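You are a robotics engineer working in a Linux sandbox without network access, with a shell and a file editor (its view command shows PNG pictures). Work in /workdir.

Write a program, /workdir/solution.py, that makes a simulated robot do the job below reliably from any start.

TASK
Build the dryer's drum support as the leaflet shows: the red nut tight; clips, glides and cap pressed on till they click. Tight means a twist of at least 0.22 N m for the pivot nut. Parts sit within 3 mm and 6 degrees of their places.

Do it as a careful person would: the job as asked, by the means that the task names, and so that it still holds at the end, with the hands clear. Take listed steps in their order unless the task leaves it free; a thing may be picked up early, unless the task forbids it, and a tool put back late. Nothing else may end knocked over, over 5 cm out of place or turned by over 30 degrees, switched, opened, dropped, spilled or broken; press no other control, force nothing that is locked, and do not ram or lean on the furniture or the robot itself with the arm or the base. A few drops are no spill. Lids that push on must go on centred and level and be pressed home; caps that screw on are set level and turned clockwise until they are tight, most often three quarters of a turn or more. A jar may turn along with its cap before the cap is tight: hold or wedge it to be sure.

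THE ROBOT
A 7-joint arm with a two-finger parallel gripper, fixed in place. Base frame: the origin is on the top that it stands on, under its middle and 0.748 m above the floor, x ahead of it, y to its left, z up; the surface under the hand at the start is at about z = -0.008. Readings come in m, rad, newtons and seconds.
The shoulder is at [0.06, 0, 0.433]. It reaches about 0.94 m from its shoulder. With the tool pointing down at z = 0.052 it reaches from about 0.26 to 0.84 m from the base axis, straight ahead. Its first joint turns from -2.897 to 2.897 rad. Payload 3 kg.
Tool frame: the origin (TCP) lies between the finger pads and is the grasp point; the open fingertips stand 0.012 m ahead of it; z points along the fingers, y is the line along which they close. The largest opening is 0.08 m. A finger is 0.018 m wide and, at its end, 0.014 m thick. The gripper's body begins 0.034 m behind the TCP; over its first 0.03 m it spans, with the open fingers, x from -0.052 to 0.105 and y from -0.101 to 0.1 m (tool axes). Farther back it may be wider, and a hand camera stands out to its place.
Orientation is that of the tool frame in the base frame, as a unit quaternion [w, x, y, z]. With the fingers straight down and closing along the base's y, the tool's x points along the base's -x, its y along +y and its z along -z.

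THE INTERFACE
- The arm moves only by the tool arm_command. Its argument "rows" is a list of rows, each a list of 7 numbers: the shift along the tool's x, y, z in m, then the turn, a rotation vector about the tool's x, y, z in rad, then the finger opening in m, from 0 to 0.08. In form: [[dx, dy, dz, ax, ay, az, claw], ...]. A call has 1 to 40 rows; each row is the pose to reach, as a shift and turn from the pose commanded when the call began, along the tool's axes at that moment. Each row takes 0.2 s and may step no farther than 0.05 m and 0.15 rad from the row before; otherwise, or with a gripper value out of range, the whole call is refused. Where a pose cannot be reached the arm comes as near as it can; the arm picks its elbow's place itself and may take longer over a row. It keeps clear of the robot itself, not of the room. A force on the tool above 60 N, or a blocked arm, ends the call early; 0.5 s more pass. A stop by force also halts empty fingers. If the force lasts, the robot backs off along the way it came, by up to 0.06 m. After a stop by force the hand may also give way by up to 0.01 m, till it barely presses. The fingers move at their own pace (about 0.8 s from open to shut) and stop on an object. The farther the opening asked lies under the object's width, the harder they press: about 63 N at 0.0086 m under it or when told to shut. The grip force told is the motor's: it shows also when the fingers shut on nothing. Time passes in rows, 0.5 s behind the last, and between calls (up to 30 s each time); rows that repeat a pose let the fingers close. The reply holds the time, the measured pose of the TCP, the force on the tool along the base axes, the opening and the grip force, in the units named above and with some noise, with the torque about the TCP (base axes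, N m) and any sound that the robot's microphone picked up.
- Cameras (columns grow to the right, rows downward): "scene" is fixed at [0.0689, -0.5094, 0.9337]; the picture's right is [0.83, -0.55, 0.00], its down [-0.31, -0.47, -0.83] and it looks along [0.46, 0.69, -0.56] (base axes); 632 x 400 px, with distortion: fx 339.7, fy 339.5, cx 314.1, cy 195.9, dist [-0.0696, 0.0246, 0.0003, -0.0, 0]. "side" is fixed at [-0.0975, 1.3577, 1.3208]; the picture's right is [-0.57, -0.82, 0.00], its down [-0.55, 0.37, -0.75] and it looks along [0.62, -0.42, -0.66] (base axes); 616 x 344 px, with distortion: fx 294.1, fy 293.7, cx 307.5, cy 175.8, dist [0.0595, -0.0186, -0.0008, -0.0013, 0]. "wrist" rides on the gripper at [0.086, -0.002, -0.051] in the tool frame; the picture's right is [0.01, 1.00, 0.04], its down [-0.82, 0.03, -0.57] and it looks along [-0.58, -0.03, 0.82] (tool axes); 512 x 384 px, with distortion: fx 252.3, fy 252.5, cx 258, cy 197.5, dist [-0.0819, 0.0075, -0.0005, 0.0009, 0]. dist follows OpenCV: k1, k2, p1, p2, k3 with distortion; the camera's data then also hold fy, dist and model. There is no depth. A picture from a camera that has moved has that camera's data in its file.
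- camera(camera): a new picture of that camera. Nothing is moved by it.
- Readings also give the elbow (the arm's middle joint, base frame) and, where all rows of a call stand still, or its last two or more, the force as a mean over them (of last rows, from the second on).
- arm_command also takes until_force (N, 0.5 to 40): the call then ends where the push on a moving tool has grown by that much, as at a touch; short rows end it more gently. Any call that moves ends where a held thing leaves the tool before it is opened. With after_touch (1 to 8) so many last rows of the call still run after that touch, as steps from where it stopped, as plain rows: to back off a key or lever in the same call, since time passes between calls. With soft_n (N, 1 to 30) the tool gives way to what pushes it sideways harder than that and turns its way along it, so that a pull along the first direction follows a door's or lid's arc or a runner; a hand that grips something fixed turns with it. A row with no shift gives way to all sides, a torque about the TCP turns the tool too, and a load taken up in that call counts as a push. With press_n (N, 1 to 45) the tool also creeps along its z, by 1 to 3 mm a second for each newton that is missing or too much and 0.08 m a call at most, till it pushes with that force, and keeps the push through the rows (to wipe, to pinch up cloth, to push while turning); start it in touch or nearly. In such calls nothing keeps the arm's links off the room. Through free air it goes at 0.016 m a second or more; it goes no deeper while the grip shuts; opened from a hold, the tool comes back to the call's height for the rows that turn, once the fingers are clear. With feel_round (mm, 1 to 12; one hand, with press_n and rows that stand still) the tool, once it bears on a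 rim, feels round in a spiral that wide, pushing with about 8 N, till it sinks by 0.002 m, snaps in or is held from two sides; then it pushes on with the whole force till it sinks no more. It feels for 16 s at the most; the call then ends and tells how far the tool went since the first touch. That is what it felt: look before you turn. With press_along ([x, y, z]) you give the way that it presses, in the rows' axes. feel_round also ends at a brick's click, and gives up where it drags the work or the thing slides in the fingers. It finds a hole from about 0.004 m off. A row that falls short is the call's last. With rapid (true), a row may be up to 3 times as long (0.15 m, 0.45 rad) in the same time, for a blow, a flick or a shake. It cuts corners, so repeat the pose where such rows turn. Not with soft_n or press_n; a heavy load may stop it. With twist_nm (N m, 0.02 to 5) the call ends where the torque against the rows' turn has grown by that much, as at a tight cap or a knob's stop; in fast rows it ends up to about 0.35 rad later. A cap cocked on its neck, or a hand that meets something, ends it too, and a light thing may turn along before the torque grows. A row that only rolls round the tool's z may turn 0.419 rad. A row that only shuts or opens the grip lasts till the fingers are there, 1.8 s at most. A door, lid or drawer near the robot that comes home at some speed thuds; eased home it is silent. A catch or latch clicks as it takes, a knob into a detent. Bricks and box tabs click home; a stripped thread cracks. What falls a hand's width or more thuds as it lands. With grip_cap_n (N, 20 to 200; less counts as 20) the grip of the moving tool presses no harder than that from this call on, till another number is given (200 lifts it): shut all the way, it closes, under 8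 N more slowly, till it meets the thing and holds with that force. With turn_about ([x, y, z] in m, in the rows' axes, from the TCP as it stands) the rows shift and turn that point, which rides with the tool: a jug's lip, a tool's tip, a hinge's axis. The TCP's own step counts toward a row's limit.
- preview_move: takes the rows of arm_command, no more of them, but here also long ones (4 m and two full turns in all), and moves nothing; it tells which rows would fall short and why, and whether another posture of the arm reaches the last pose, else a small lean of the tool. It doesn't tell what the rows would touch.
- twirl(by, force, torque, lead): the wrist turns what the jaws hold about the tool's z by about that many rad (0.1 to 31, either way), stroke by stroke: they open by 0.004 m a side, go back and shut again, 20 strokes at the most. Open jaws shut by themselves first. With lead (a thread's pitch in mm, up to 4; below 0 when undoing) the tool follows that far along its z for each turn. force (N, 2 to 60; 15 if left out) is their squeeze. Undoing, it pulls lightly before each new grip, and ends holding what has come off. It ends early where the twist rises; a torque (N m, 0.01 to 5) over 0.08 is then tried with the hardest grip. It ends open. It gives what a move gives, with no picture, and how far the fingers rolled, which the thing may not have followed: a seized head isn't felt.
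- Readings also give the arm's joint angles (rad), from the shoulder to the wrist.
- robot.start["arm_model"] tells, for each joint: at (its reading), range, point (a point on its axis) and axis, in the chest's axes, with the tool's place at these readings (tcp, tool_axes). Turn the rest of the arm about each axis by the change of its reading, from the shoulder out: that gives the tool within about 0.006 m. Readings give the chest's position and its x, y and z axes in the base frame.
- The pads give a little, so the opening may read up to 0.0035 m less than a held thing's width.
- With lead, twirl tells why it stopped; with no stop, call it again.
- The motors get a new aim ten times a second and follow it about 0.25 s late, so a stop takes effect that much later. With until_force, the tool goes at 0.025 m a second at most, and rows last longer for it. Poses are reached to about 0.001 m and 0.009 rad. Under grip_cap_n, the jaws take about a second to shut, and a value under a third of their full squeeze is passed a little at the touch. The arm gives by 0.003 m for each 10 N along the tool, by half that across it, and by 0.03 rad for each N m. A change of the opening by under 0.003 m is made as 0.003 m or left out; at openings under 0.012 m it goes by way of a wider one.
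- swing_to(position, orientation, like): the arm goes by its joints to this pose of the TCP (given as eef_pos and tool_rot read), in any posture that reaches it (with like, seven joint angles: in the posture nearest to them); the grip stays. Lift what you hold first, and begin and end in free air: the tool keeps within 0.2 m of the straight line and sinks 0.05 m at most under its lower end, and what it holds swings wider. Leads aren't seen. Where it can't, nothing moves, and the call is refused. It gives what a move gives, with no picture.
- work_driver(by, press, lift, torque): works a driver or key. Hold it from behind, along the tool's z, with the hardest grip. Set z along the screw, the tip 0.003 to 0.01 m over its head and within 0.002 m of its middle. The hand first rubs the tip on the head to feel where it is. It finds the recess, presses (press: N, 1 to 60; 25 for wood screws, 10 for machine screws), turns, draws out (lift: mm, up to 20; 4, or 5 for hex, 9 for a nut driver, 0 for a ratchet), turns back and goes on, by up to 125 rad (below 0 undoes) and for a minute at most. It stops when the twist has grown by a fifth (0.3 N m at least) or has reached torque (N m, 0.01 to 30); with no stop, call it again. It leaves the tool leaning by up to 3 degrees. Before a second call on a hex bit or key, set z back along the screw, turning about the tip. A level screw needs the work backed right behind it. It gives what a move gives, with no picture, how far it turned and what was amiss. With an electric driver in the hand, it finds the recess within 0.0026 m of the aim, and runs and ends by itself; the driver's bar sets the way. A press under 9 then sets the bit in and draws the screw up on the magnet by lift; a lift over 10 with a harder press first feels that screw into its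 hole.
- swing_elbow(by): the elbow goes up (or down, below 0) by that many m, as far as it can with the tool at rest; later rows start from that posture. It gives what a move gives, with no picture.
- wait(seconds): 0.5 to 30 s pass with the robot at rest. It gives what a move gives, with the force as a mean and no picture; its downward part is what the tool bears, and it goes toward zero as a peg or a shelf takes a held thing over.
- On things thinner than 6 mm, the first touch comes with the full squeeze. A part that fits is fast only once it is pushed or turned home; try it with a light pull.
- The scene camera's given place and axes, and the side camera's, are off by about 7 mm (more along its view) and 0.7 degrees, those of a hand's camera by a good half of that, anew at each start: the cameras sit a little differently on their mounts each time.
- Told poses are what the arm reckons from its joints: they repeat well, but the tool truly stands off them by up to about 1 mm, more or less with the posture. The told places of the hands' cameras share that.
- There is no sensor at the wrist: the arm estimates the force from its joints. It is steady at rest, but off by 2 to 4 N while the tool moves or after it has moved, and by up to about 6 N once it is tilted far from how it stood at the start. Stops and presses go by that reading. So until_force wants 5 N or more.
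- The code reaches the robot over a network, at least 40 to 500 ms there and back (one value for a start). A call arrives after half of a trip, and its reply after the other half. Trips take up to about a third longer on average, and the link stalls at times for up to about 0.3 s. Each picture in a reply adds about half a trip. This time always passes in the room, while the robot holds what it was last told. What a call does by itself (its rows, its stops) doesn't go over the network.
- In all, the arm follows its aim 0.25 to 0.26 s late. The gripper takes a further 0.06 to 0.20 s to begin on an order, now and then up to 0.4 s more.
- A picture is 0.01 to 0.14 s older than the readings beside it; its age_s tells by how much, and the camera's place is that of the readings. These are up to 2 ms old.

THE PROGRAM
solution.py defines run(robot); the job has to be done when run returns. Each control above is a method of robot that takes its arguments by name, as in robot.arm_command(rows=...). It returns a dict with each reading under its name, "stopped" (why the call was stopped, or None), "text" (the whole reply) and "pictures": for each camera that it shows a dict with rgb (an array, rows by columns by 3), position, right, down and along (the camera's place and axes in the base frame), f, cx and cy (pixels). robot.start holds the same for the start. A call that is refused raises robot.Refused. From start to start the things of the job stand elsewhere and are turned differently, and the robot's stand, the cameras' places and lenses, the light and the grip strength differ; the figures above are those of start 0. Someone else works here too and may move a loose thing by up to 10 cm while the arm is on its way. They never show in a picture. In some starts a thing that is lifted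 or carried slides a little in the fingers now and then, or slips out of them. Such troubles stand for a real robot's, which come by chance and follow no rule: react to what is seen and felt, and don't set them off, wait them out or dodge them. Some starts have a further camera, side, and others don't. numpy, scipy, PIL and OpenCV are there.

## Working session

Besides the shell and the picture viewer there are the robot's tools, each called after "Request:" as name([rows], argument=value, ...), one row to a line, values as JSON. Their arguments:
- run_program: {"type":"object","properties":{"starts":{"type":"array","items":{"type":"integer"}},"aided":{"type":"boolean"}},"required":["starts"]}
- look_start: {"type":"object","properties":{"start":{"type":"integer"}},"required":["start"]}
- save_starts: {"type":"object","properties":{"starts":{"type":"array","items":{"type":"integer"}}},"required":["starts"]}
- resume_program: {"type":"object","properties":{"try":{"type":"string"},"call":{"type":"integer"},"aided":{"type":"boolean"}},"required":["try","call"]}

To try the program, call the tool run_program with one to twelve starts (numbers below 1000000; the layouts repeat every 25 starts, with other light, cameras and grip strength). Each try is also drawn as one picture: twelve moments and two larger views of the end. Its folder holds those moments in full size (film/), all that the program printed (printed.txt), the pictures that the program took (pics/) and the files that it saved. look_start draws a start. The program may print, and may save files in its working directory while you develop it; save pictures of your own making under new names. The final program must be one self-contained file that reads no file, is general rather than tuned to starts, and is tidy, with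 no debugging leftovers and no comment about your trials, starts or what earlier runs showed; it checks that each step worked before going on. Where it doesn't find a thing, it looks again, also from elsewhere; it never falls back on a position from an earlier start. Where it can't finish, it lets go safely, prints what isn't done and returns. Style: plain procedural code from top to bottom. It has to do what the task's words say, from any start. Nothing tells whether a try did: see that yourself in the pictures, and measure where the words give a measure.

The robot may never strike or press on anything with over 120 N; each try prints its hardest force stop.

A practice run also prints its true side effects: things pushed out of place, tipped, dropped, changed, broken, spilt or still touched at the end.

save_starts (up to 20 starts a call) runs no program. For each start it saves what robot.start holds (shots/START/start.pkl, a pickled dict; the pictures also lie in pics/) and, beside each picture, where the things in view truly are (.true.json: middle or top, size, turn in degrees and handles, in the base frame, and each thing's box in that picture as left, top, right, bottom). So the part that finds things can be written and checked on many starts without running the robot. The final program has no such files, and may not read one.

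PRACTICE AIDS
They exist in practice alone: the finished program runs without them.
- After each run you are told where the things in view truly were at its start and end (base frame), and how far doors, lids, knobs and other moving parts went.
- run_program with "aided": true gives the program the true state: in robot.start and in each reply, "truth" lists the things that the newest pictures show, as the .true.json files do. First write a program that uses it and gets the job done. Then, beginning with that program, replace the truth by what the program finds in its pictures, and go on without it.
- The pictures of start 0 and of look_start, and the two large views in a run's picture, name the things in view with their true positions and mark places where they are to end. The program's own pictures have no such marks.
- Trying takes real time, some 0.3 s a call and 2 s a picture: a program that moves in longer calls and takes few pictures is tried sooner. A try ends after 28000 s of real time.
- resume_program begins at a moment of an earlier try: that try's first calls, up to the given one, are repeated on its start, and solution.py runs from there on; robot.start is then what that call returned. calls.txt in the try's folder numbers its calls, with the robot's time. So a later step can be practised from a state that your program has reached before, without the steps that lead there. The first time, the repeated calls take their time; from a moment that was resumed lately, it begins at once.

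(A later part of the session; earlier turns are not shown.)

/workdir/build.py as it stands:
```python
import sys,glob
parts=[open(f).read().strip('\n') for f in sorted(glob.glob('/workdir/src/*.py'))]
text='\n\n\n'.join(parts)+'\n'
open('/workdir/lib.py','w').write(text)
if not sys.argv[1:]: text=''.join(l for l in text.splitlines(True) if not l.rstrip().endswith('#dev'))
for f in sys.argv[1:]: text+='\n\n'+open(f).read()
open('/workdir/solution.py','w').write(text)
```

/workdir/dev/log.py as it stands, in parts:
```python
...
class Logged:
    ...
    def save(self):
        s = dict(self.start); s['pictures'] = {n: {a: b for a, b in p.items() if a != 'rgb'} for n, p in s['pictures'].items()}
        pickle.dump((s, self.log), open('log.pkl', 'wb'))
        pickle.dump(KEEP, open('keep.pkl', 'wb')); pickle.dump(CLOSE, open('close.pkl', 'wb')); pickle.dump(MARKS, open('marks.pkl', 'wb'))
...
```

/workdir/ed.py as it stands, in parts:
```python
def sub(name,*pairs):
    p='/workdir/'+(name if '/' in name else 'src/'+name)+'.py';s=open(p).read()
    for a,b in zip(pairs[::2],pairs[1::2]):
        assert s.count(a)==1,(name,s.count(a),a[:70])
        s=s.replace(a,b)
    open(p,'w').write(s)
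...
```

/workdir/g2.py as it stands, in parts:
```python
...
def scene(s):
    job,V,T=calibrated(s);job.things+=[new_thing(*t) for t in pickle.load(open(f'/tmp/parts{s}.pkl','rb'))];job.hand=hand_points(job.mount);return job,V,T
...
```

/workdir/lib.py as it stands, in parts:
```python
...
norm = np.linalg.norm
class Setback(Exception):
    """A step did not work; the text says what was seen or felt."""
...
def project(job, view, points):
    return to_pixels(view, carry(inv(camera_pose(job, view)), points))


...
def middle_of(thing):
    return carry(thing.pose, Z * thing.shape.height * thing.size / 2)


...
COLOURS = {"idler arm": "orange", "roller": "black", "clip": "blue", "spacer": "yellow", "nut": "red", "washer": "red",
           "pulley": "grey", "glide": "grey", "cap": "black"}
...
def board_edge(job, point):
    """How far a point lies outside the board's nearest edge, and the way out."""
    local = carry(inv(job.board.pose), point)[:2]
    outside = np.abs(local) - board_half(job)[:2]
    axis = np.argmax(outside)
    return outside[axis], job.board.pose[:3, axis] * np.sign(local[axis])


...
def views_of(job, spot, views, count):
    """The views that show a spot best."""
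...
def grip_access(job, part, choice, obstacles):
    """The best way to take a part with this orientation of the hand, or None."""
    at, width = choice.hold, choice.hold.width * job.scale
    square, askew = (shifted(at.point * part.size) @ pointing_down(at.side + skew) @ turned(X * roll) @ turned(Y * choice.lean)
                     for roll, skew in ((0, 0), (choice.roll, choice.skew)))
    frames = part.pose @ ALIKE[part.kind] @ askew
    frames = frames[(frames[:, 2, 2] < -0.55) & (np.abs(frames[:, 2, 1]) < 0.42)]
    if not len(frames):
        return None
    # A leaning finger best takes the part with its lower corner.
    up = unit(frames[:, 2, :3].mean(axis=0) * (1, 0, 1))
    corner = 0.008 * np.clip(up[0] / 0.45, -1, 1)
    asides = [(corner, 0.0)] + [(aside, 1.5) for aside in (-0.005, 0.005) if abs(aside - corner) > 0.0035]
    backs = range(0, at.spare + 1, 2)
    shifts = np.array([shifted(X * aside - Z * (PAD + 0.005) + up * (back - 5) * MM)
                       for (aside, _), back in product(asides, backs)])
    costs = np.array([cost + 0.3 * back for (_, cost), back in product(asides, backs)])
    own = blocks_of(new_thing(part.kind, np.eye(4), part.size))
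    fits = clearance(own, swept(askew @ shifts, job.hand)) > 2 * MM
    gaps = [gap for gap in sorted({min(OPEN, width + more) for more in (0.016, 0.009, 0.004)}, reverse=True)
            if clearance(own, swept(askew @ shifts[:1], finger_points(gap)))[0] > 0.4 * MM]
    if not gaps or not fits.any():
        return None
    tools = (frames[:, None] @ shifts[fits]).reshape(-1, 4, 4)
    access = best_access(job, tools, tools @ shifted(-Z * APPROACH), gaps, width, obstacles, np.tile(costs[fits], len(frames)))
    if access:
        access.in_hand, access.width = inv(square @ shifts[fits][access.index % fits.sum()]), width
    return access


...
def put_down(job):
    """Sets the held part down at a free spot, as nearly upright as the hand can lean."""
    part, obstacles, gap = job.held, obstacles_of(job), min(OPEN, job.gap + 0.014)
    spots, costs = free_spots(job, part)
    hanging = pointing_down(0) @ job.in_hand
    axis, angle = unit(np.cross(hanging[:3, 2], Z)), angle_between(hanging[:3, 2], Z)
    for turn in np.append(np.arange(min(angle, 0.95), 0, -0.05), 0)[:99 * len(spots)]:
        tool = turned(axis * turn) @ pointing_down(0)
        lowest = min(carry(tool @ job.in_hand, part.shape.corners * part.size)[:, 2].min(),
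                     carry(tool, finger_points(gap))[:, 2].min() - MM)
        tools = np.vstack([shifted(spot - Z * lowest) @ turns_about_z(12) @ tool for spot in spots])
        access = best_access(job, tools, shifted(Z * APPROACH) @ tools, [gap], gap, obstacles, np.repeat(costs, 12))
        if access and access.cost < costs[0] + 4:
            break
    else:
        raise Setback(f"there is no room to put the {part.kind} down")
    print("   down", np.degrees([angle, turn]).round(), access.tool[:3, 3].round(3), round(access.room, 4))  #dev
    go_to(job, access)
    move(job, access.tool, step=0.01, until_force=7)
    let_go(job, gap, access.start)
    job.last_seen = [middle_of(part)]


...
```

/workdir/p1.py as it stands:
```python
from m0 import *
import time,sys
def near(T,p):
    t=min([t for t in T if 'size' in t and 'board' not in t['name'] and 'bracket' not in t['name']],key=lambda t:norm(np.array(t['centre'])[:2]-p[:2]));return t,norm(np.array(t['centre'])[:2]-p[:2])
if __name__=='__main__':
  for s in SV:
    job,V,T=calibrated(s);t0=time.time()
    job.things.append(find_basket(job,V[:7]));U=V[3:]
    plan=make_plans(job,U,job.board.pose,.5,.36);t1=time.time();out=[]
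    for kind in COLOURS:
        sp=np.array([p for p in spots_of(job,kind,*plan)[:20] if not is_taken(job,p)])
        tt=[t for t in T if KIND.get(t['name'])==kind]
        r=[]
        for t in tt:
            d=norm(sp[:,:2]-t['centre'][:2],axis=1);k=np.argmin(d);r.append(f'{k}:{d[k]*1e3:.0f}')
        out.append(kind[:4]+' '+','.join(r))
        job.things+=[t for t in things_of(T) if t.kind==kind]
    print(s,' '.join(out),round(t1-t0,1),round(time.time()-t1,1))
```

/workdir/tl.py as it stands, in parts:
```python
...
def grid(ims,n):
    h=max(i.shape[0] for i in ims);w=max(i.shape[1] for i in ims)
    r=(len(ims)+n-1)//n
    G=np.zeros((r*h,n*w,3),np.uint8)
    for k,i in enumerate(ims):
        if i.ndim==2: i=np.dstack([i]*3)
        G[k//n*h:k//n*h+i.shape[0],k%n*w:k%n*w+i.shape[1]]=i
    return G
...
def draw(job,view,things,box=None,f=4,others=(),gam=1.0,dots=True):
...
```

```bash
cd /workdir && cat s0.py g1.py both.sh tl.py ed.py; python3 build.py dev/log.py; (time python3 -W ignore s0.py) 2>&1 | tail -25
```

```text
from m0 import *
import time,sys
ims=[];out={}
for s in SV:
    job,V,T=survey(s);job.white=None;t0=time.time()
    job.white=np.median([brightest(v) for v in V[3:7]],axis=0)
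    job.board=b=rough_board(job,V[:1]);job.things.append(b)
    FB=freedom(0,.03,.01,.01,(.03,.03,0))
    fit(job,[b],V[:7],[FB],(10,8,6,4),job.things,freedom(.007,.007,.004,.004));job.table=b.pose[2,3]
    br=find_bracket(job,[V[0]]+V[3:7]);job.things.append(br);t1=time.time()
    fit(job,[b,br],V,[FB,freedom(.03,.03,.005,.005,grow=.02)],(6,4,3,2,2,1.5),job.things,freedom(.007,.007,.004,.004));job.table=b.pose[2,3]
    t2=time.time()
    lf=find_leaflet(job,V[:3]);job.things.append(lf)
    tb=[t for t in T if 'bracket' in t['name']][0];D=inv(job.told_mount)@job.mount
    tl_=[t for t in T+truth(s-100) if 'leaflet' in t['name']]
    print(s,'br',((middle_of(br)-tb['centre'])*1e3).round(1),round((np.degrees(heading(br.pose[:,0]))-tb['yaw']+180)%360-180,1),round(br.size[0]*300-tb['size'][0]*1e3,1),round(edge_match(job,br,V,job.things),2),'cam',np.degrees(turn_of(D)).round(2),(D[:3,3]*1e3).round(1),'tab',round(job.table*1e3-min(t['foot_top_z'][0] for t in T if 'size' in t and not t['tilt'])*1e3,1),'lf',carry(inv(b.pose),lf.pose[:3,3])[:2].round(2),((lf.pose[:2,3]-tl_[0]['centre'][:2])*1e3).round() if tl_ else '',round(edge_match(job,lf,V[:3]),2),'t',round(t1-t0),round(t2-t1),round(time.time()-t2))
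    if carry(inv(b.pose),lf.pose[:3,3])[1]<0: b.pose=b.pose@turned(Z*np.pi)
    for v in V: v.maps={}
    out[s]=(job.mount,job.table,job.white,[(t.kind,t.pose,t.size) for t in job.things])
    G=flat_grid(b.pose@shifted((-.43,0,.06)),.27,.27,.0012)
    v=max(V[:7],key=lambda v:plan_view(job,v,v.rgb,G[::8,:300:8])[1].mean())
    ims.append(plan_view(job,v,v.rgb,G)[0])
pickle.dump(out,open('cal.pkl','wb'))
save('a',cv2.resize(grid(ims,6),None,fx=.7,fy=.7,interpolation=cv2.INTER_AREA))
save('b',grid([draw(job,V[k],job.things[1:],(0,0,512,384),1.8) for k in (1,6)],2))
from p1 import *
import os
for s in [int(a) for a in sys.argv[1:]] or SV:
    job,V,T=calibrated(s);t0=time.time();job.hand=hand_points(job.mount)
    if not os.path.exists(f'/tmp/parts{s}.pkl'):
        job.things.append(find_basket(job,V[:7]));b=job.things[-1];d=inv(job.board.pose)@b.pose;print('   basket',d[:2,3].round(3),round(heading(d[:,0]),2),b.size.round(2),round(edge_match(job,b,V[:7],job.things),2))
        P=find_parts(job,[x.kind for x in SEATS],V[3:],job.board.pose,.52,.38)
        pickle.dump([(t.kind,t.pose,t.size) for t in job.things[4:]],open(f'/tmp/parts{s}.pkl','wb'))
    else: job.things+=[new_thing(*t) for t in pickle.load(open(f'/tmp/parts{s}.pkl','rb'))];P=[t for t in job.things if t.kind in COLOURS]
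    out=[];t1=time.time()
    for seat in SEATS:
        if not loose_parts(job,seat.kind): continue
        p=loose_parts(job,seat.kind)[0];note_stick(job,p)
        t,d=near(T,middle_of(p));e=np.degrees(np.arccos(np.clip(p.pose[2,2],-1,1)))-t['tilt']
        if KIND.get(t['name'])!=p.kind or d>.005 or abs(e)>5: out.append(f'[{p.kind} {d:.3f} {e:.0f}]')
        t2=time.time()
        try:
            a=plan_taking(job,p,seat)
            if a.cost>2.5 and abs(e)<5: out.append(f'{p.kind}'+(f'({t["tilt"]})' if t['tilt'] else '')+' '+' '.join(map(str,a.why))+(f' {time.time()-t2:.0f}s' if time.time()-t2>5 else '')+';')
        except Setback: out.append(f'{p.kind} NONE {p.pose[:2,3].round(2)} {t["tilt"]} {time.time()-t2:.0f}s;')
        p.pose=seat_pose(job,seat);p.seat=seat
        if p.kind=='nut': out.append('sweep %.0f'%(1e3*clearance(obstacles_of(job,[p]),swept(p.pose@shifted(Z*(.017*job.scale+.005))@turns_about_z(24)@pointing_down(0),job.hand)).min()))
    print(s,len(P),*out,round(t1-t0),round(time.time()-t1))
export OMP_NUM_THREADS=1 OPENBLAS_NUM_THREADS=1
python3 $1 100 101 102 103 104 105 106 107 > /tmp/a 2>&1 & python3 $1 109 110 112 113 114 119 120 121 > /tmp/b 2>&1; wait; cat /tmp/a /tmp/b
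import pickle,json,glob,numpy as np,cv2
def truth(s):
    out={}
    for f in sorted(glob.glob(f'shots/{s}/pics/*.true.json')):
        for t in json.load(open(f))['things']:
            out[(t['name'],tuple(t['centre']))]=t
    return list(out.values())
def start(s): return pickle.load(open(f'shots/{s}/start.pkl','rb'))
def grid(ims,n):
    h=max(i.shape[0] for i in ims);w=max(i.shape[1] for i in ims)
    r=(len(ims)+n-1)//n
    G=np.zeros((r*h,n*w,3),np.uint8)
    for k,i in enumerate(ims):
        if i.ndim==2: i=np.dstack([i]*3)
        G[k//n*h:k//n*h+i.shape[0],k%n*w:k%n*w+i.shape[1]]=i
    return G
def save(n,im): cv2.imwrite('/workdir/v/'+n+'.png',im[...,::-1] if im.ndim==3 else im)
def proj(c,P):
    P=np.asarray(P,float);Rc=np.array([c['right'],c['down'],c['along']])
    X=(P-c['position'])@Rc.T
    x=X[...,0]/X[...,2];y=X[...,1]/X[...,2];r=x*x+y*y;k1,k2,p1,p2,_=c['dist'];g=1+k1*r+k2*r*r
    return np.stack([c['f']*(x*g+2*p1*x*y+p2*(r+2*x*x))+c['cx'],c['fy']*(y*g+p1*(r+2*y*y)+2*p2*x*y)+c['cy']],-1)
def draw(job,view,things,box=None,f=4,others=(),gam=1.0,dots=True):
    import lib
    if box is None:
        p=np.vstack([lib.project(job,view,lib.carry(t.pose,t.shape.corners*t.size)) for t in things]);c=(p.min(0)+p.max(0))/2;h=(p.max(0)-p.min(0)).max()/2*1.15+4
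        box=(c[0]-h,c[1]-h,c[0]+h,c[1]+h)
    if f>20: f=f/(box[2]-box[0])
    M=np.array([[f,0,-box[0]*f],[0,f,-box[1]*f]])
    im=cv2.warpAffine((255*(view.rgb/255.)**gam).astype(np.uint8),M,(int(round((box[2]-box[0])*f)),int(round((box[3]-box[1])*f))),flags=cv2.INTER_CUBIC)
    for t in things if dots else []:
        for p in lib.seen_edges(job,view,t,others).pixels:
            q=np.rint((p-box[:2])*f).astype(int)
            if 0<=q[0]<im.shape[1] and 0<=q[1]<im.shape[0]: im[q[1],q[0]]=(0,255,255) if t.kind not in('bracket','leaflet','basket','glide','pulley') else (255,0,0)
    return im
def survey(s):
    import lib
    st,log,T=pickle.load(open(sorted(glob.glob(f'/workdir/runs/*start{s}/survey.pkl'))[-1],'rb'))
    return lib.new_job(lib.Record(start=st)),log,T
KIND={'drum support bracket':'bracket','idler arm':'idler arm','idler pulley':'pulley','drum roller':'roller','fiber washer':'washer','brass spacer':'spacer','pivot nut':'nut','axle cap':'cap','triangle clip':'clip','drum glide':'glide','green work board':'board','drum support leaflet':'leaflet'}
SV=[100,101,102,103,104,105,106,107,109,110,112,113,114,119,120,121]
def calibrated(s):
    import lib
    job,V,T=survey(s);job.mount,job.table,job.white,th=pickle.load(open('/workdir/cal.pkl','rb'))[s]
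    job.things=[lib.new_thing(*t) for t in th];job.board,job.bracket,job.leaflet=job.things[1:4];job.scale=job.bracket.size[0]
    return job,V,T
def rundir(r):
    return r if '/' in str(r) else sorted(glob.glob(f'/workdir/runs/*{r}'))[-1]
def runlog(r):
    d=rundir(r);st,log=pickle.load(open(d+'/log.pkl','rb'))
    for n,p in st['pictures'].items(): p['rgb']=cv2.imread(f'{d}/pics/000_{n}.png')[...,::-1].copy()
    return d,st,log
def picture(d,log,n):
    p=dict(log[n-1][2]['pictures']['wrist']);p['rgb']=cv2.imread(sorted(glob.glob(d+'/pics/*_wrist.png'),key=lambda f:int(f.split('/')[-1].split('_')[0]))[sum(l[0]=='camera' for l in log[:n])])[...,::-1].copy();return p
def kept(r):
    import lib
    d,st,log=runlog(r);job=lib.new_job(lib.Record(start=st));out=[]
    for tag,n,tool,gap,mount,th in pickle.load(open(d+'/keep.pkl','rb')):
        job.mount=mount;job.gap=gap
        out.append((tag,n,lib.make_view(job,picture(d,log,n),True),[lib.new_thing(*t) for t in th]))
    return job,out
def sub(name,*pairs):
    p='/workdir/'+(name if '/' in name else 'src/'+name)+'.py';s=open(p).read()
    for a,b in zip(pairs[::2],pairs[1::2]):
        assert s.count(a)==1,(name,s.count(a),a[:70])
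        s=s.replace(a,b)
    open(p,'w').write(s)
def fn(name,func,new):
    import re
    p='/workdir/src/'+name+'.py';s=open(p).read()
    m=re.search(r'^def '+func+r'\(.*?(?=\n\n\n|\Z)',s,re.S|re.M);assert m,func
    s=s[:m.start()]+new.strip('\n')+s[m.end():]
    open(p,'w').write(re.sub(r'\n{4,}','\n\n\n',s).rstrip('\n')+'\n')
100 br [ 0.7 -0.6 -0.1] 0.1 -0.2 0.77 cam [-0.05  0.25 -0.51] [-3.  -3.2 -1.5] tab 0.0 lf [-0.07 -0.34]  0.67 t 1 0 1
101 br [ 0.2  0.1 -0.2] -0.2 -0.4 0.7 cam [-0.13  0.01 -0.38] [-4.2 -2.4  5.6] tab -0.4 lf [-0.05  0.32]  0.51 t 1 0 1
102 br [ 0.3  0.5 -2.3] -0.3 0.1 0.79 cam [0.14 0.16 0.25] [-1.7 -2.   5.4] tab -0.6 lf [-0.08 -0.34] [-1. -1.] 0.69 t 1 0 1
103 br [ 0.2 -0.5 -1.2] 0.3 0.4 0.75 cam [ 0.18 -0.16 -0.12] [-0.9  2.2 -7.8] tab -0.3 lf [0.13 0.3 ] [-0.  1.] 0.59 t 1 0 1
104 br [ 0.5  0.6 -1.4] -0.2 0.2 0.73 cam [-0.47  0.09  0.35] [-2.7 -0.7  4.6] tab -0.8 lf [-0.08 -0.31]  0.56 t 1 0 1
105 br [-0.1  0.3 -1.2] -0.3 -0.5 0.79 cam [ 0.18  0.46 -0.14] [-3.1  2.1  3.9] tab -0.7 lf [ 0.05 -0.34] [-1.  0.] 0.7 t 1 0 1
106 br [-0.6 -0.4 -0.6] 0.5 -1.1 0.75 cam [-0.36  0.02  0.16] [ 4.3 -2.4  2.8] tab -0.8 lf [-0.06  0.31]  0.69 t 1 0 1
107 br [0.3 0.3 1. ] 0.6 -0.8 0.71 cam [-0.02 -0.06 -0.15] [-4.8  0.1  1. ] tab 1.3 lf [-0.1   0.31] [1. 1.] 0.58 t 1 0 1
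109 br [-0.5  0.5 -0. ] 0.2 -0.6 0.8 cam [ 0.1  -0.24  0.21] [0.3 1.7 2.7] tab 0.0 lf [0.03 0.29] [-1. -0.] 0.65 t 1 0 1
110 br [ 0.1 -0.  -0.3] -0.3 -0.4 0.79 cam [-0.01  0.03  0.41] [-4.1 -0.1  4.4] tab 0.4 lf [-0.04 -0.32] [ 2. -1.] 0.65 t 1 0 1
112 br [-0.2  0.6 -1.2] 0.2 0.6 0.77 cam [ 0.04 -0.01  0.1 ] [ 0.9  1.6 -3.8] tab -0.4 lf [ 0.04 -0.31] [-2. -0.] 0.6 t 1 0 1
113 br [ 0.3  0.9 -0.7] -0.4 0.1 0.76 cam [-0.48  0.06 -0.04] [-1.2  0.  -4.6] tab -1.0 lf [0.03 0.33] [-0. -1.] 0.63 t 1 0 1
114 br [ 0.3 -0.  -0.7] -0.1 -0.7 0.76 cam [ 0.2   0.08 -0.27] [ 0.3  7.5 -3.8] tab 0.2 lf [ 0.14 -0.3 ] [-0.  1.] 0.62 t 1 0 1
119 br [-0.2  0.3 -1.1] -0.2 0.6 0.79 cam [0.24 0.15 0.52] [-2.2 -1.7  3.3] tab -0.9 lf [-0.05 -0.33] [-2. -0.] 0.61 t 1 0 1
120 br [ 1.1  0.1 -0.3] -0.5 0.4 0.69 cam [-0.07  0.18  0.43] [-1.1 -1.3 -3.1] tab 0.4 lf [ 0.13 -0.32] [1. 1.] 0.51 t 1 0 1
121 br [ 0.2  0.2 -1.2] 0.3 -0.3 0.79 cam [-0.08  0.15  0.04] [-1.6  3.1 -4.2] tab -0.3 lf [-0.03 -0.32]  0.67 t 2 0 1

real	0m43.162s
user	0m49.247s
sys	0m0.332s
```

```bash
cd /workdir && rm -f /tmp/parts*.pkl; time sh both.sh g1.py 2>&1 | grep -v basket
```

```text
100 14 spacer 0 -15 0 [-0.  0. 12.] room 14 2.8 False; washer 45 0 0 [-4.  0.  7.] room 6 0.7 0.1; sweep 9 17 11
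101 14 clip 50 0 0 [-6. -0.  9.] room 0 7.8 0.3; sweep 7 cap(180) -140 0 0 [-5.  0.  7.] room 9 0.3 None; 17 11
102 14 glide -10 0 0 [-6.  0.  6.] room 6 2.9 0.7; spacer NONE [0.71 0.47] 0 4s; sweep 3 cap -15 0 0 [-6.  0.  8.] room 7 4.1 0.2; 17 11
103 14 sweep 6 13 8
104 14 spacer 40 0 0 [-9.  0. 12.] room 10 2.5 0.0; sweep 5 32 8
105 14 glide(90) -50 0 0 [-5.  0.  7.] room 10 0.5 None; spacer -20 0 0 [-5.  0. 10.] room 5 3.5 0.2; spacer 10 0 0 [6. 0. 8.] room 5 3.2 0.7; sweep 8 12 15
106 14 sweep 9 13 6
107 14 spacer(90) -60 15 0 [-8.  0. 10.] room 5 2.5 False; [idler arm 0.007 -21] sweep 10 cap(180) -135 0 0 [-6.  0.  9.] room 5 1.3 None; 30 10
109 14 sweep 9 19 7
110 14 washer 40 0 0 [-6. -0.  9.] room 10 0.9 0.1; clip(36) 50 0 0 [-6.  0. 10.] room 15 2.0 0.1; sweep 8 12 8
112 14 sweep 5 15 6
113 14 glide 35 0 0 [-5. -0.  7.] room 9 0.4 0.3; sweep 7 13 6
114 14 glide(90) -50 -7 0 [-5.  0.  7.] room 10 0.9 False; spacer -25 -15 0 [ 8.  0. 12.] room 3 5.4 False 5s; clip(29) -25 0 0 [ 7. -0. 10.] room 15 1.3 0.1; clip(28) 35 0 0 [-3. -0.  8.] room 15 1.2 0.1; sweep 8 13 12
119 14 [glide 0.001 90] spacer 30 0 0 [-5.  0.  7.] room 5 1.2 0.1; sweep 9 20 8
120 14 clip 30 0 0 [-6.  0.  7.] room 11 1.8 0.2; idler arm 0 0 0 [-0. -0.  6.] room 15 0.1 0.1; sweep 8 23 7
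121 14 glide(90) -95 0 0 [ 1. -0.  6.] room 15 0.3 None; sweep 9 19 8
real	3m50.340s
user	7m3.349s
sys	0m1.383s
```

```bash
cd /workdir && cat g2.py; python3 -W ignore d.py 010_start102 spacer | cut -c1-200 | grep -v "^#" | head -40; python3 -W ignore d.py 010_start102 'spacer#2' | cut -c1-200 | grep -v "^#" | head -30; cat d.py
```

```text
from p1 import *
def scene(s):
    job,V,T=calibrated(s);job.things+=[new_thing(*t) for t in pickle.load(open(f'/tmp/parts{s}.pkl','rb'))];job.hand=hand_points(job.mount);return job,V,T
if __name__=='__main__':
  job,V,T=scene(int(sys.argv[1]))
  p=min([t for t in job.things if t.kind in COLOURS],key=lambda t:norm(t.pose[:2,3]-np.array(sys.argv[2:4],float)))
  order=[x.kind for x in SEATS]
  job.things=[t for t in job.things if t.kind not in order or order.index(t.kind)>=order.index(p.kind)]
  print(p.kind,p.pose[:3,3].round(4),round(np.degrees(heading(p.pose[:,0]))),[(t.kind,d) for t in job.things if t is not p for d in [round(float(min(distance_to(o,p.pose[:3,3]) for o in blocks_of(t))),3)] if d<.12])
  ob=obstacles_of(job,[p]);R=[]
  for at,lean,roll,skew,back,dx in product(HOLDS[p.kind],np.radians(np.arange(-35,66,5)),(0,.13,-.13,.26,-.26),(0,) if len(ALIKE[p.kind])>3 else (0,.2,-.2,.4,-.4),range(0,9,2),(-.006,0,.006)):
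    g=shifted(at.point*p.size)@pointing_down(at.side+skew)@turned(X*roll)@turned(Y*lean)@shifted((dx,0,-(PAD+back*MM)))
    t=p.pose@ALIKE[p.kind]@g
    f=clearance(ob,swept(t,finger_points(at.width*job.scale+.006)),enough=.002)
    if f.max()<.0003: continue
    t=t[f>=.0003];h=clearance(ob,swept(t,job.hand),enough=.02)
    for k in np.flatnonzero(h>-.003): R.append((h[k],np.degrees([heading(t[k][:,0]),lean,roll,skew]).round(),back,dx,t[k]))
  R.sort(key=lambda r:-r[0]+r[2]*.001+abs(r[1][2:]).sum()*.0003)
  n=0
  for r in R[:400]:
    i,J=postures(job.arm,r[4][None])
    if len(i): print(round(r[0]*1e3,1),*r[1:4],round(link_clearance(job,ob,J).max()*1e3),strain(job.arm,J).min().round(1));n+=1
    if n>7:break
spacer call 65 cpu 30
close@69 2 [588. 401. 6.] [0. 0. 1.] 0.93 0.49
plan 0 0 0 [ 0. -0. 6.] room 15 0 0.2
pre@72 0.1 0.1 0.2 | 0 0 -0.1 m0.91
at 0.5 -0.6 -0.5 | 0 0 -0.1
hand@77 0.4 0 -0.4 | -0.1 0 0 m0.88
bracket@77 -0.9 0.7 -0.9 | -0.1 -0.1 -0.1 m0.86
off -0.2 -0.2 57.9 | 0 0 0
off 0.6 0.2 10.9 | -0.6 0.7 0
bracket@83 -0.4 0.2 -0.1 | -0.1 0 0 m0.84
after@83 0.3 0.5 1.0 | -0.3 0.5 0 m0.87
spacer call 83 cpu 31
close@87 2 [708. 470. -3.] [0. 0. 1.] 0.73 0.49
plan 30 0 0 [-5. -0. 8.] room 7 1.8 0.1
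pre@92 -0.5 -0.5 0.1 | 0 0 0 m0.90
at -0.2 0.1 0 | 0.1 -0.1 0.1
hand@100 0.1 0.1 0.3 | 0 -0.3 0 m0.87
bracket@100 1.3 -0.7 -0.4 | 0.1 0 0 m0.85
off -0.2 -0.5 18.5 | 0.1 -0.1 0
bracket@105 -0.3 0 -0.2 | 0.1 -0.1 0 m0.84
after@105 0.2 0 1.9 | -0.2 0.3 0 m0.86

spacer call 83 cpu 31
close@87 2 [708. 470. -3.] [0. 0. 1.] 0.73 0.49
plan 30 0 0 [-5. -0. 8.] room 7 1.8 0.1
pre@92 -0.5 -0.5 0.1 | 0 0 0 m0.90
at -0.2 0.1 0 | 0.1 -0.1 0.1
hand@100 0.1 0.1 0.3 | 0 -0.3 0 m0.87
bracket@100 1.3 -0.7 -0.4 | 0.1 0 0 m0.85
off -0.2 -0.5 18.5 | 0.1 -0.1 0
bracket@105 -0.3 0 -0.2 | 0.1 -0.1 0 m0.84
after@105 0.2 0 1.9 | -0.2 0.3 0 m0.86

# d.py RUN kind[#n] [first last]: part of dev.txt
import sys,re,glob
d=sorted(glob.glob(f'/workdir/runs/*{sys.argv[1]}'))[-1]
secs=open(d+'/dev.txt').read().split('===== ')[1:]
k=sys.argv[2].split('#');secs=[s for s in secs if s.startswith(k[0])]
if len(k)>1: secs=[secs[int(k[1])-1]]
L=''.join(secs).split('\n')
if len(sys.argv)>3: L=L[int(sys.argv[3]):int(sys.argv[4])]
t='\n'.join(l.strip()[:190] for l in L if not re.match(r'# \d+ arm_c \[.*\] [\d.]+ 0\.\d $',l))
for a,b in (('it sank and bears again.*','SANK'),('the tool went since the first touch','went'),('stopped in row \d+: ',''),('arm_c ',''),('-0\.0\\b','0'),('\\b0\.0\\b','0'),(' +',' ')): t=re.sub(a,b,t)
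print(t)
```

```bash
cd /workdir && python3 -W ignore g2.py 102 0.71 0.47; cat > /tmp/q.py <<'E'
import sys; sys.path.insert(0,'/workdir')
from g2 import *
job,V,T=scene(102)
p=min([t for t in job.things if t.kind in COLOURS],key=lambda t:norm(t.pose[:2,3]-(.71,.47)))
print(p.pose.round(3), board_edge(job,middle_of(p)), near(T,middle_of(p)), job.table, job.scale)
vs=views_of(job,middle_of(p),V,3)
save('a',grid([draw(job,v,[p,job.board],box=tuple(np.r_[project(job,v,middle_of(p))-30,project(job,v,middle_of(p))+30]),f=400) for v in vs],3))
E
python3 -W ignore /tmp/q.py
```

```text
spacer [ 0.7082  0.47   -0.0106] 0 [('board', 0.016), ('basket', 0.014), ('washer', 0.087)]
7.7 [60. 30.  0.  0.] 4 0 40 0.6
8.7 [60. 30.  0.  0.] 6 0 40 0.6
6.0 [60. 35.  0.  0.] 4 0 40 0.3
9.7 [60. 30.  0.  0.] 8 0 40 0.5
7.6 [60. 35.  0.  0.] 6 0 40 0.3
7.6 [45. 35.  0.  0.] 6 0 40 0.0
9.2 [60. 35.  0.  0.] 8 0 40 0.3
2.6 [60. 25.  0.  0.] 2 0 40 0.6
[[ 1.    -0.001 -0.     0.708]
 [ 0.001  1.    -0.     0.47 ]
 [ 0.     0.     1.    -0.011]
 [ 0.     0.     0.     1.   ]] (np.float64(0.015887319897796903), array([5.77341427e-01, 8.16502833e-01, 2.78642646e-11])) ({'name': 'brass spacer', 'centre': [0.708, 0.47, -0.003], 'size': [0.023, 0.023, 0.012], 'yaw': 108.0, 'tilt': 0, 'foot_top_z': [-0.01, 0.003]}, np.float64(0.00019257334037405227)) -0.010572000483389677 1.030253796547438
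```

View /workdir/v/a.png

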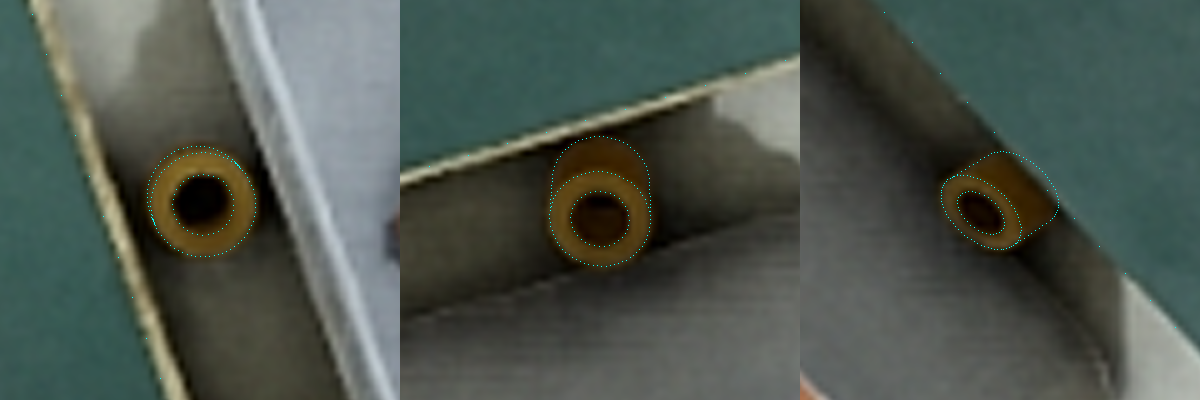

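```bash
cd /workdir && python3 - <<'E'
from ed import *
sub('60_plan','[(aside, 1.5) for aside in (-0.005, 0.005) if abs(aside - corner) > 0.0035]','[(aside, 1.5) for aside in (-0.005, 0.0, 0.005) if abs(aside - corner) > 0.0025]')
sub('70_handle','''    for turn in np.append(np.arange(min(angle, 0.95), 0, -0.05), 0)[:99 * len(spots)]:''','''    if not len(spots):
        raise Setback(f"there is no free spot for the {part.kind}")
    for turn in np.append(np.arange(min(angle, 0.95), 0, -0.05), 0):''')
E
python3 build.py dev/log.py; export OMP_NUM_THREADS=1; (python3 -W ignore g1.py 102 101 105 > /tmp/a & python3 -W ignore g1.py 114 100 107 >/tmp/b; wait; cat /tmp/a /tmp/b)
```

```text
102 14 glide -10 0 0 [-6.  0.  6.] room 6 2.9 0.7; spacer 30 0 0 [ 1.  0. 10.] room 8 3.6 0.0; sweep 3 cap -15 0 0 [-6.  0.  8.] room 7 4.1 0.2; 0 10
101 14 clip 50 0 0 [-6. -0.  9.] room 0 7.8 0.3 6s; sweep 7 cap(180) -140 0 0 [-5.  0.  7.] room 9 0.3 None; 0 16
105 14 glide(90) -50 0 0 [-5.  0.  7.] room 10 0.5 None; spacer -20 0 0 [-5.  0. 10.] room 5 3.5 0.2; spacer 20 0 0 [1. 0. 8.] room 9 2.8 0.5; sweep 8 0 21
114 14 glide(90) -50 -7 0 [-5.  0.  7.] room 10 0.9 False; spacer -25 -15 0 [ 8.  0. 12.] room 3 5.4 False 10s; clip(29) -25 0 0 [ 7. -0. 10.] room 15 1.3 0.1; clip(28) 35 0 0 [-3. -0.  8.] room 15 1.2 0.1; sweep 8 0 19
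100 14 spacer 0 -15 0 [-0.  0. 12.] room 14 2.8 False 7s; washer 45 0 0 [-4.  0.  7.] room 6 0.7 0.1; sweep 9 0 17
107 14 spacer(90) -60 15 0 [-8.  0. 10.] room 5 2.5 False; [idler arm 0.007 -21] sweep 10 cap(180) -135 0 0 [-6.  0.  9.] room 5 1.3 None; 0 13
```

Request:
run_program(starts=[126,127,132,139,128,129])

```text
start 126: the program ran to its end; ended at 901 s after 336 calls; force stops 0; side effects: none; picture: runs/011_start126/film.png
truly, at the start (base frame, m): drum support bracket middle [0.514, 0.416, 0.035], turned -56.0 degrees; idler arm middle [0.565, 0.206, 0.022], turned 159.0 degrees; idler pulley middle [0.368, 0.241, 0.013], turned -49.0 degrees; brass spacer middle [0.846, 0.096, -0.002], turned -10.0 degrees; drum roller middle [0.694, 0.191, 0.017], turned -108.0 degrees; fiber washer middle [0.806, 0.288, 0.011], turned 161.0 degrees; brass spacer middle [0.796, 0.145, 0.008], turned 87.0 degrees; drum roller middle [0.746, 0.354, 0.017], turned 114.0 degrees; fiber washer middle [0.813, 0.352, 0.011], turned -7.0 degrees; pivot nut middle [0.309, 0.297, 0.01], turned -75.0 degrees; axle cap middle [0.161, 0.475, 0.0], turned -41.0 degrees; triangle clip middle [0.125, 0.24, -0.003], turned -4.0 degrees; drum glide middle [0.253, 0.368, 0.011], turned 92.0 degrees; triangle clip middle [0.248, 0.219, 0.006], turned -12.0 degrees; drum glide middle [0.177, 0.368, 0.011], turned 34.0 degrees; drum support leaflet middle [0.529, -0.038, 0.125], turned -179.0 degrees
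truly, at the end (base frame, m): drum support bracket middle [0.516, 0.42, 0.035], turned -56.0 degrees; idler arm middle [0.483, 0.394, 0.035], turned -56.0 degrees; idler pulley middle [0.51, 0.354, 0.036], turned -75.0 degrees; drum roller middle [0.601, 0.35, 0.044], turned -76.0 degrees; fiber washer middle [0.6, 0.351, 0.06], turned 147.0 degrees; brass spacer middle [0.482, 0.524, 0.015], turned 162.0 degrees; drum roller middle [0.482, 0.524, 0.036], turned 117.0 degrees; fiber washer middle [0.482, 0.525, 0.052], turned 28.0 degrees; pivot nut middle [0.456, 0.434, 0.03], turned 164.0 degrees; axle cap middle [0.509, 0.355, 0.055], turned 173.0 degrees; triangle clip middle [0.598, 0.352, 0.067], turned 64.0 degrees; drum glide middle [0.542, 0.471, 0.02], turned 124.0 degrees; triangle clip middle [0.48, 0.527, 0.059], turned 64.0 degrees; drum glide middle [0.574, 0.424, 0.022], turned -56.0 degrees; green work board middle [0.508, 0.282, 0.001], turned 175.0 degrees; drum support leaflet middle [0.529, -0.038, 0.125], turned -179.0 degrees
truly, parts that move: brown carton back wall turns from 90 (shut) to 0 (open) degrees: 178 at the start, 178 to 178 on the way, 178 at the end
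The drum support is built.

start 127: the program ran to its end; ended at 566 s after 213 calls; force stops 0; side effects: none; picture: runs/011_start127/film.png
truly, at the start (base frame, m): drum support bracket middle [0.424, 0.238, 0.037], turned -125.0 degrees; idler arm middle [0.596, 0.186, 0.021], turned 56.0 degrees; idler pulley middle [0.515, 0.022, 0.007], turned 42.0 degrees; brass spacer middle [0.587, 0.4, 0.006], turned -127.0 degrees; drum roller middle [0.649, 0.305, 0.016], turned 119.0 degrees; fiber washer middle [0.608, 0.469, 0.01], turned 81.0 degrees; brass spacer middle [0.708, 0.47, -0.003], turned 108.0 degrees; drum roller middle [0.458, 0.499, 0.011], turned -114.0 degrees; fiber washer middle [0.556, 0.513, 0.01], turned -128.0 degrees; pivot nut middle [0.303, 0.025, 0.009], turned -8.0 degrees; axle cap middle [0.183, 0.094, -0.001], turned -132.0 degrees; triangle clip middle [0.209, -0.071, -0.005], turned 59.0 degrees; drum glide middle [0.252, 0.039, 0.009], turned 104.0 degrees; triangle clip middle [0.364, -0.173, -0.005], turned 13.0 degrees; drum glide middle [0.193, 0.161, 0.0], turned -105.0 degrees; green work board middle [0.462, 0.211, -0.001], turned -125.0 degrees
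truly, at the end (base frame, m): drum support bracket middle [0.424, 0.238, 0.037], turned -125.0 degrees; idler arm middle [0.596, 0.186, 0.021], turned 56.0 degrees; idler pulley middle [0.515, 0.022, 0.007], turned 42.0 degrees; brass spacer middle [0.587, 0.4, 0.006], turned -127.0 degrees; drum roller middle [0.649, 0.305, 0.016], turned 119.0 degrees; fiber washer middle [0.608, 0.469, 0.01], turned 81.0 degrees; brass spacer middle [0.708, 0.47, -0.003], turned 108.0 degrees; drum roller middle [0.458, 0.499, 0.011], turned -114.0 degrees; fiber washer middle [0.556, 0.513, 0.01], turned -128.0 degrees; pivot nut middle [0.303, 0.025, 0.009], turned -8.0 degrees; axle cap middle [0.183, 0.094, -0.001], turned -132.0 degrees; triangle clip middle [0.209, -0.071, -0.005], turned 59.0 degrees; drum glide middle [0.483, 0.232, 0.024], turned 55.0 degrees; drum glide middle [0.102, 0.17, 0.0], turned -78.0 degrees; green work board middle [0.462, 0.211, -0.001], turned -125.0 degrees
Setback: there is no room to take the glide.
Setback: there is no room to take the glide.
Setback: there is no room to take the glide.
Setback: there is no room to take the glide.
Setback: there is no room to take the glide.
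Setback: there is no room to take the glide.
Setback: there is no room to take the glide.
Setback: there is no room to take the glide.
Setback: there is no room to take the glide.
Setback: there is no room to take the glide.
Not done: glide, spacer, spacer, roller, roller, washer, washer, clip, clip, idler arm, nut, pulley, cap

start 132: the program ran to its end; ended at 865 s after 340 calls; force stops 0; side effects: none; picture: runs/011_start132/film.png
truly, at the start (base frame, m): drum support bracket middle [0.444, 0.451, 0.037], turned -61.0 degrees; idler arm middle [0.624, 0.192, 0.023], turned -12.0 degrees; idler pulley middle [0.296, 0.216, 0.017], turned 70.0 degrees; brass spacer middle [0.768, 0.27, 0.012], turned 142.0 degrees; drum roller middle [0.68, 0.253, 0.02], turned -136.0 degrees; fiber washer middle [0.769, 0.368, 0.016], turned -25.0 degrees; brass spacer middle [0.739, 0.189, 0.006], turned 177.0 degrees; drum roller middle [0.606, 0.434, 0.02], turned -169.0 degrees; fiber washer middle [0.768, 0.436, 0.016], turned 180.0 degrees; pivot nut middle [0.297, 0.356, 0.014], turned 179.0 degrees; axle cap middle [0.226, 0.519, 0.004], turned 153.0 degrees; triangle clip middle [0.07, 0.37, 0.001], turned -176.0 degrees; drum glide middle [0.193, 0.355, 0.015], turned 5.0 degrees; triangle clip middle [0.159, 0.314, 0.011], turned 174.0 degrees; drum glide middle [0.198, 0.643, 0.005], turned -40.0 degrees; drum support leaflet middle [0.545, 0.027, 0.129], turned 179.0 degrees
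truly, at the end (base frame, m): drum support bracket middle [0.444, 0.452, 0.037], turned -61.0 degrees; idler arm middle [0.412, 0.431, 0.037], turned -60.0 degrees; idler pulley middle [0.434, 0.394, 0.037], turned 70.0 degrees; drum roller middle [0.516, 0.382, 0.044], turned -159.0 degrees; fiber washer middle [0.42, 0.55, 0.056], turned 64.0 degrees; drum roller middle [0.421, 0.55, 0.041], turned -139.0 degrees; fiber washer middle [0.516, 0.382, 0.059], turned -157.0 degrees; pivot nut middle [0.39, 0.469, 0.033], turned 82.0 degrees; axle cap middle [0.434, 0.394, 0.054], turned -73.0 degrees; triangle clip middle [0.516, 0.379, 0.066], turned 179.0 degrees; drum glide middle [0.472, 0.497, 0.025], turned 120.0 degrees; triangle clip middle [0.421, 0.548, 0.062], turned 180.0 degrees; drum glide middle [0.497, 0.452, 0.026], turned -61.0 degrees; green work board middle [0.449, 0.339, 0.005], turned 180.0 degrees; drum support leaflet middle [0.545, 0.027, 0.129], turned 179.0 degrees
Setback: a swing was stopped: the held thing left the tool; the commanded pose is now the measured one.
Setback: the cap has slipped out of the fingers.
The drum support is built.

start 139: the program ran to its end; ended at 686 s after 334 calls; force stops 0; side effects: none; picture: runs/011_start139/film.png
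truly, at the start (base frame, m): drum support bracket middle [0.452, -0.152, 0.041], turned 121.0 degrees; idler arm middle [0.599, 0.004, 0.026], turned -77.0 degrees; idler pulley middle [0.683, -0.193, 0.017], turned 102.0 degrees; brass spacer middle [0.377, 0.094, 0.012], turned 112.0 degrees; drum roller middle [0.447, 0.127, 0.021], turned -13.0 degrees; fiber washer middle [0.268, 0.075, 0.015], turned -9.0 degrees; brass spacer middle [0.354, 0.239, 0.002], turned -165.0 degrees; drum roller middle [0.322, 0.011, 0.021], turned 107.0 degrees; fiber washer middle [0.23, 0.03, 0.015], turned 137.0 degrees; pivot nut middle [0.549, -0.326, 0.005], turned 109.0 degrees; axle cap middle [0.693, -0.253, 0.014], turned -155.0 degrees; triangle clip middle [0.839, -0.152, 0.007], turned 68.0 degrees; drum glide middle [0.704, -0.425, 0.005], turned -122.0 degrees; triangle clip middle [0.791, -0.113, 0.006], turned 145.0 degrees; drum glide middle [0.664, -0.386, 0.004], turned -21.0 degrees; drum support leaflet middle [0.599, 0.234, 0.129], turned -37.0 degrees
truly, at the end (base frame, m): drum support bracket middle [0.453, -0.152, 0.041], turned 121.0 degrees; idler arm middle [0.487, -0.128, 0.039], turned 121.0 degrees; idler pulley middle [0.463, -0.089, 0.038], turned 58.0 degrees; drum roller middle [0.375, -0.078, 0.046], turned -72.0 degrees; fiber washer middle [0.375, -0.078, 0.063], turned 82.0 degrees; drum roller middle [0.481, -0.255, 0.046], turned -126.0 degrees; fiber washer middle [0.481, -0.255, 0.063], turned 167.0 degrees; pivot nut middle [0.511, -0.169, 0.036], turned -90.0 degrees; axle cap middle [0.463, -0.088, 0.058], turned 160.0 degrees; triangle clip middle [0.377, -0.08, 0.069], turned -120.0 degrees; drum glide middle [0.397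, -0.154, 0.029], turned 121.0 degrees; triangle clip middle [0.484, -0.257, 0.069], turned -119.0 degrees; drum glide middle [0.425, -0.201, 0.029], turned 121.0 degrees; green work board middle [0.527, -0.084, 0.005], turned -38.0 degrees; drum support leaflet middle [0.599, 0.234, 0.129], turned -37.0 degrees
The drum support is built.

start 128: the program ran to its end; ended at 668 s after 307 calls; force stops 1, the hardest at 78 N; side effects: none; picture: runs/011_start128/film.png
truly, at the start (base frame, m): drum support bracket middle [0.484, 0.196, 0.041], turned -45.0 degrees; idler arm middle [0.543, 0.435, 0.027], turned -51.0 degrees; idler pulley middle [0.438, 0.423, 0.017], turned -119.0 degrees; brass spacer middle [0.127, 0.401, 0.012], turned 167.0 degrees; drum roller middle [0.271, 0.402, 0.021], turned 156.0 degrees; fiber washer middle [0.155, 0.243, 0.015], turned -165.0 degrees; brass spacer middle [0.196, 0.44, 0.002], turned -18.0 degrees; drum roller middle [0.275, 0.156, 0.021], turned -144.0 degrees; fiber washer middle [0.164, 0.177, 0.015], turned 160.0 degrees; pivot nut middle [0.693, 0.359, 0.014], turned -171.0 degrees; axle cap middle [0.786, 0.223, 0.004], turned 4.0 degrees; triangle clip middle [0.734, 0.379, 0.01], turned 178.0 degrees; drum glide middle [0.684, 0.198, 0.005], turned -66.0 degrees; triangle clip middle [0.727, 0.421, 0.01], turned 105.0 degrees; drum glide middle [0.793, 0.182, 0.005], turned -8.0 degrees; orange t-shirt middle [-0.042, 0.363, 0.031], its own corners (two of the hem, then the upper outer ends) [[0.036, 0.38, 0.001], [-0.034, 0.36, 0.001], [-0.106, 0.452, 0.0], [0.025, 0.295, 0.0]], the middle of its top edge [-0.128, 0.372, 0.004], 20% lying open
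truly, at the end (base frame, m): drum support bracket middle [0.485, 0.196, 0.041], turned -45.0 degrees; idler arm middle [0.456, 0.161, 0.039], turned -45.0 degrees; idler pulley middle [0.492, 0.125, 0.036], turned -178.0 degrees; drum roller middle [0.588, 0.139, 0.045], turned 66.0 degrees; fiber washer middle [0.588, 0.139, 0.063], turned 166.0 degrees; drum roller middle [0.428, 0.297, 0.05], turned 8.0 degrees; fiber washer middle [0.429, 0.297, 0.068], turned 175.0 degrees; pivot nut middle [0.419, 0.198, 0.036], turned 110.0 degrees; axle cap middle [0.492, 0.125, 0.057], turned 76.0 degrees; triangle clip middle [0.429, 0.294, 0.075], turned -165.0 degrees; drum glide middle [0.502, 0.255, 0.03], turned -45.0 degrees; triangle clip middle [0.585, 0.139, 0.07], turned 75.0 degrees; drum glide middle [0.544, 0.213, 0.028], turned 135.0 degrees; green work board middle [0.465, 0.323, 0.004], turned 9.0 degrees
The drum support is built.

start 129: the program ran to its end; ended at 754 s after 296 calls; force stops 0; side effects: none; picture: runs/011_start129/film.png
truly, at the start (base frame, m): drum support bracket middle [0.504, 0.066, 0.036], turned -21.0 degrees; idler arm middle [0.451, 0.315, 0.021], turned -20.0 degrees; idler pulley middle [0.745, 0.281, 0.007], turned -10.0 degrees; brass spacer middle [0.241, 0.397, -0.003], turned 79.0 degrees; drum roller middle [0.612, 0.268, 0.016], turned 63.0 degrees; fiber washer middle [0.201, 0.212, 0.01], turned 154.0 degrees; brass spacer middle [0.233, 0.267, 0.007], turned 101.0 degrees; drum roller middle [0.264, 0.136, 0.016], turned 33.0 degrees; fiber washer middle [0.184, 0.147, 0.01], turned 159.0 degrees; pivot nut middle [0.676, 0.158, 0.009], turned -176.0 degrees; axle cap middle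 [0.661, -0.042, -0.001], turned -46.0 degrees; triangle clip middle [0.757, 0.196, 0.005], turned 50.0 degrees; drum glide middle [0.697, 0.028, 0.01], turned -64.0 degrees; triangle clip middle [0.835, 0.133, 0.005], turned 30.0 degrees; drum glide middle [0.814, 0.032, 0.01], turned -133.0 degrees; green work board middle [0.509, 0.174, -0.001], turned -13.0 degrees
truly, at the end (base frame, m): drum support bracket middle [0.504, 0.065, 0.036], turned -21.0 degrees; idler arm middle [0.491, 0.024, 0.033], turned -21.0 degrees; idler pulley middle [0.538, 0.006, 0.032], turned -108.0 degrees; brass spacer middle [0.62, 0.055, 0.021], turned 59.0 degrees; drum roller middle [0.412, 0.134, 0.044], turned 57.0 degrees; fiber washer middle [0.619, 0.054, 0.06], turned 133.0 degrees; brass spacer middle [0.412, 0.135, 0.022], turned 37.0 degrees; drum roller middle [0.619, 0.055, 0.043], turned 137.0 degrees; fiber washer middle [0.412, 0.133, 0.061], turned 152.0 degrees; pivot nut middle [0.444, 0.041, 0.03], turned -50.0 degrees; axle cap middle [0.538, 0.005, 0.053], turned -68.0 degrees; triangle clip middle [0.413, 0.137, 0.068], turned -22.0 degrees; drum glide middle [0.496, 0.126, 0.025], turned -21.0 degrees; triangle clip middle [0.62, 0.057, 0.067], turned -22.0 degrees; drum glide middle [0.551, 0.104, 0.025], turned 158.0 degrees; green work board middle [0.509, 0.174, -0.001], turned -13.0 degrees
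The drum support is built.
```

```bash
cd /workdir && ls runs/011_start127 runs/011_start127/film; python3 d.py 011_start127 'glide#2' 0 16; grep -n -B8 -A8 "60 N\|above\|force stop" runs/011_start128/dev.txt | cut -c1-260 | head -60
```

```text
runs/011_start127:
calls.txt
close.pkl
dev.txt
film
film.png
keep.pkl
log.pkl
marks.pkl
pics
printed.txt
solution.py

runs/011_start127/film:
00_0s.png
01_25s.png
02_64s.png
03_90s.png
04_119s.png
05_148s.png
06_195s.png
07_234s.png
08_305s.png
09_380s.png
10_453s.png
11_566s.png
glide call 48 cpu 29
close@52 2 [192. 160. -2.] [0. 0. 1.] 0.25 0.07
moved? leaflet 0.37
again leaflet@56 2.4 0.3 0 | 0 0 0.4 m0.67
gone [] missing ['glide'] @ 56
close@59 2 [281. 168. 22.] [-0. 1. -0.] 0.38 0.29
close@62 3 [285. 167. -2.] [ 0. 1. -0.] 0.67 0.44
Setback: there is no room to take the glide.
close@67 1 [292. 178. 1.] [ 0.02 0.88 -0.48] 0.99 0.23
Setback: there is no room to take the glide.
close@72 1 [288. 172. -1.] [ 0. 0. -1.] 0.98 0.04
close@74 2 [300. 173. -1.] [-0. -0. 1.] 0.94 0.45
Setback: there is no room to take the glide.
close@79 1 [312. 175. 23.] [ 0. -0. -1.] 0.37 0.23
close@82 2 [308. 174. 21.] [-0. 1. -0.] 0.3 0.21
gone [] missing ['glide'] @ 84/workdir/d.py:10: SyntaxWarning: invalid escape sequence '\d'
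  for a,b in (('it sank and bears again.*','SANK'),('the tool went since the first touch','went'),('stopped in row \d+: ',''),('arm_c ',''),('-0\.0\\b','0'),('\\b0\.0\\b','0'),(' +',' ')): t=re.sub(a,b,t)
/workdir/d.py:10: SyntaxWarning: invalid escape sequence '\.'
  for a,b in (('it sank and bears again.*','SANK'),('the tool went since the first touch','went'),('stopped in row \d+: ',''),('arm_c ',''),('-0\.0\\b','0'),('\\b0\.0\\b','0'),(' +',' ')): t=re.sub(a,b,t)
/workdir/d.py:10: SyntaxWarning: invalid escape sequence '\.'
  for a,b in (('it sank and bears again.*','SANK'),('the tool went since the first touch','went'),('stopped in row \d+: ',''),('arm_c ',''),('-0\.0\\b','0'),('\\b0\.0\\b','0'),(' +',' ')): t=re.sub(a,b,t)
```

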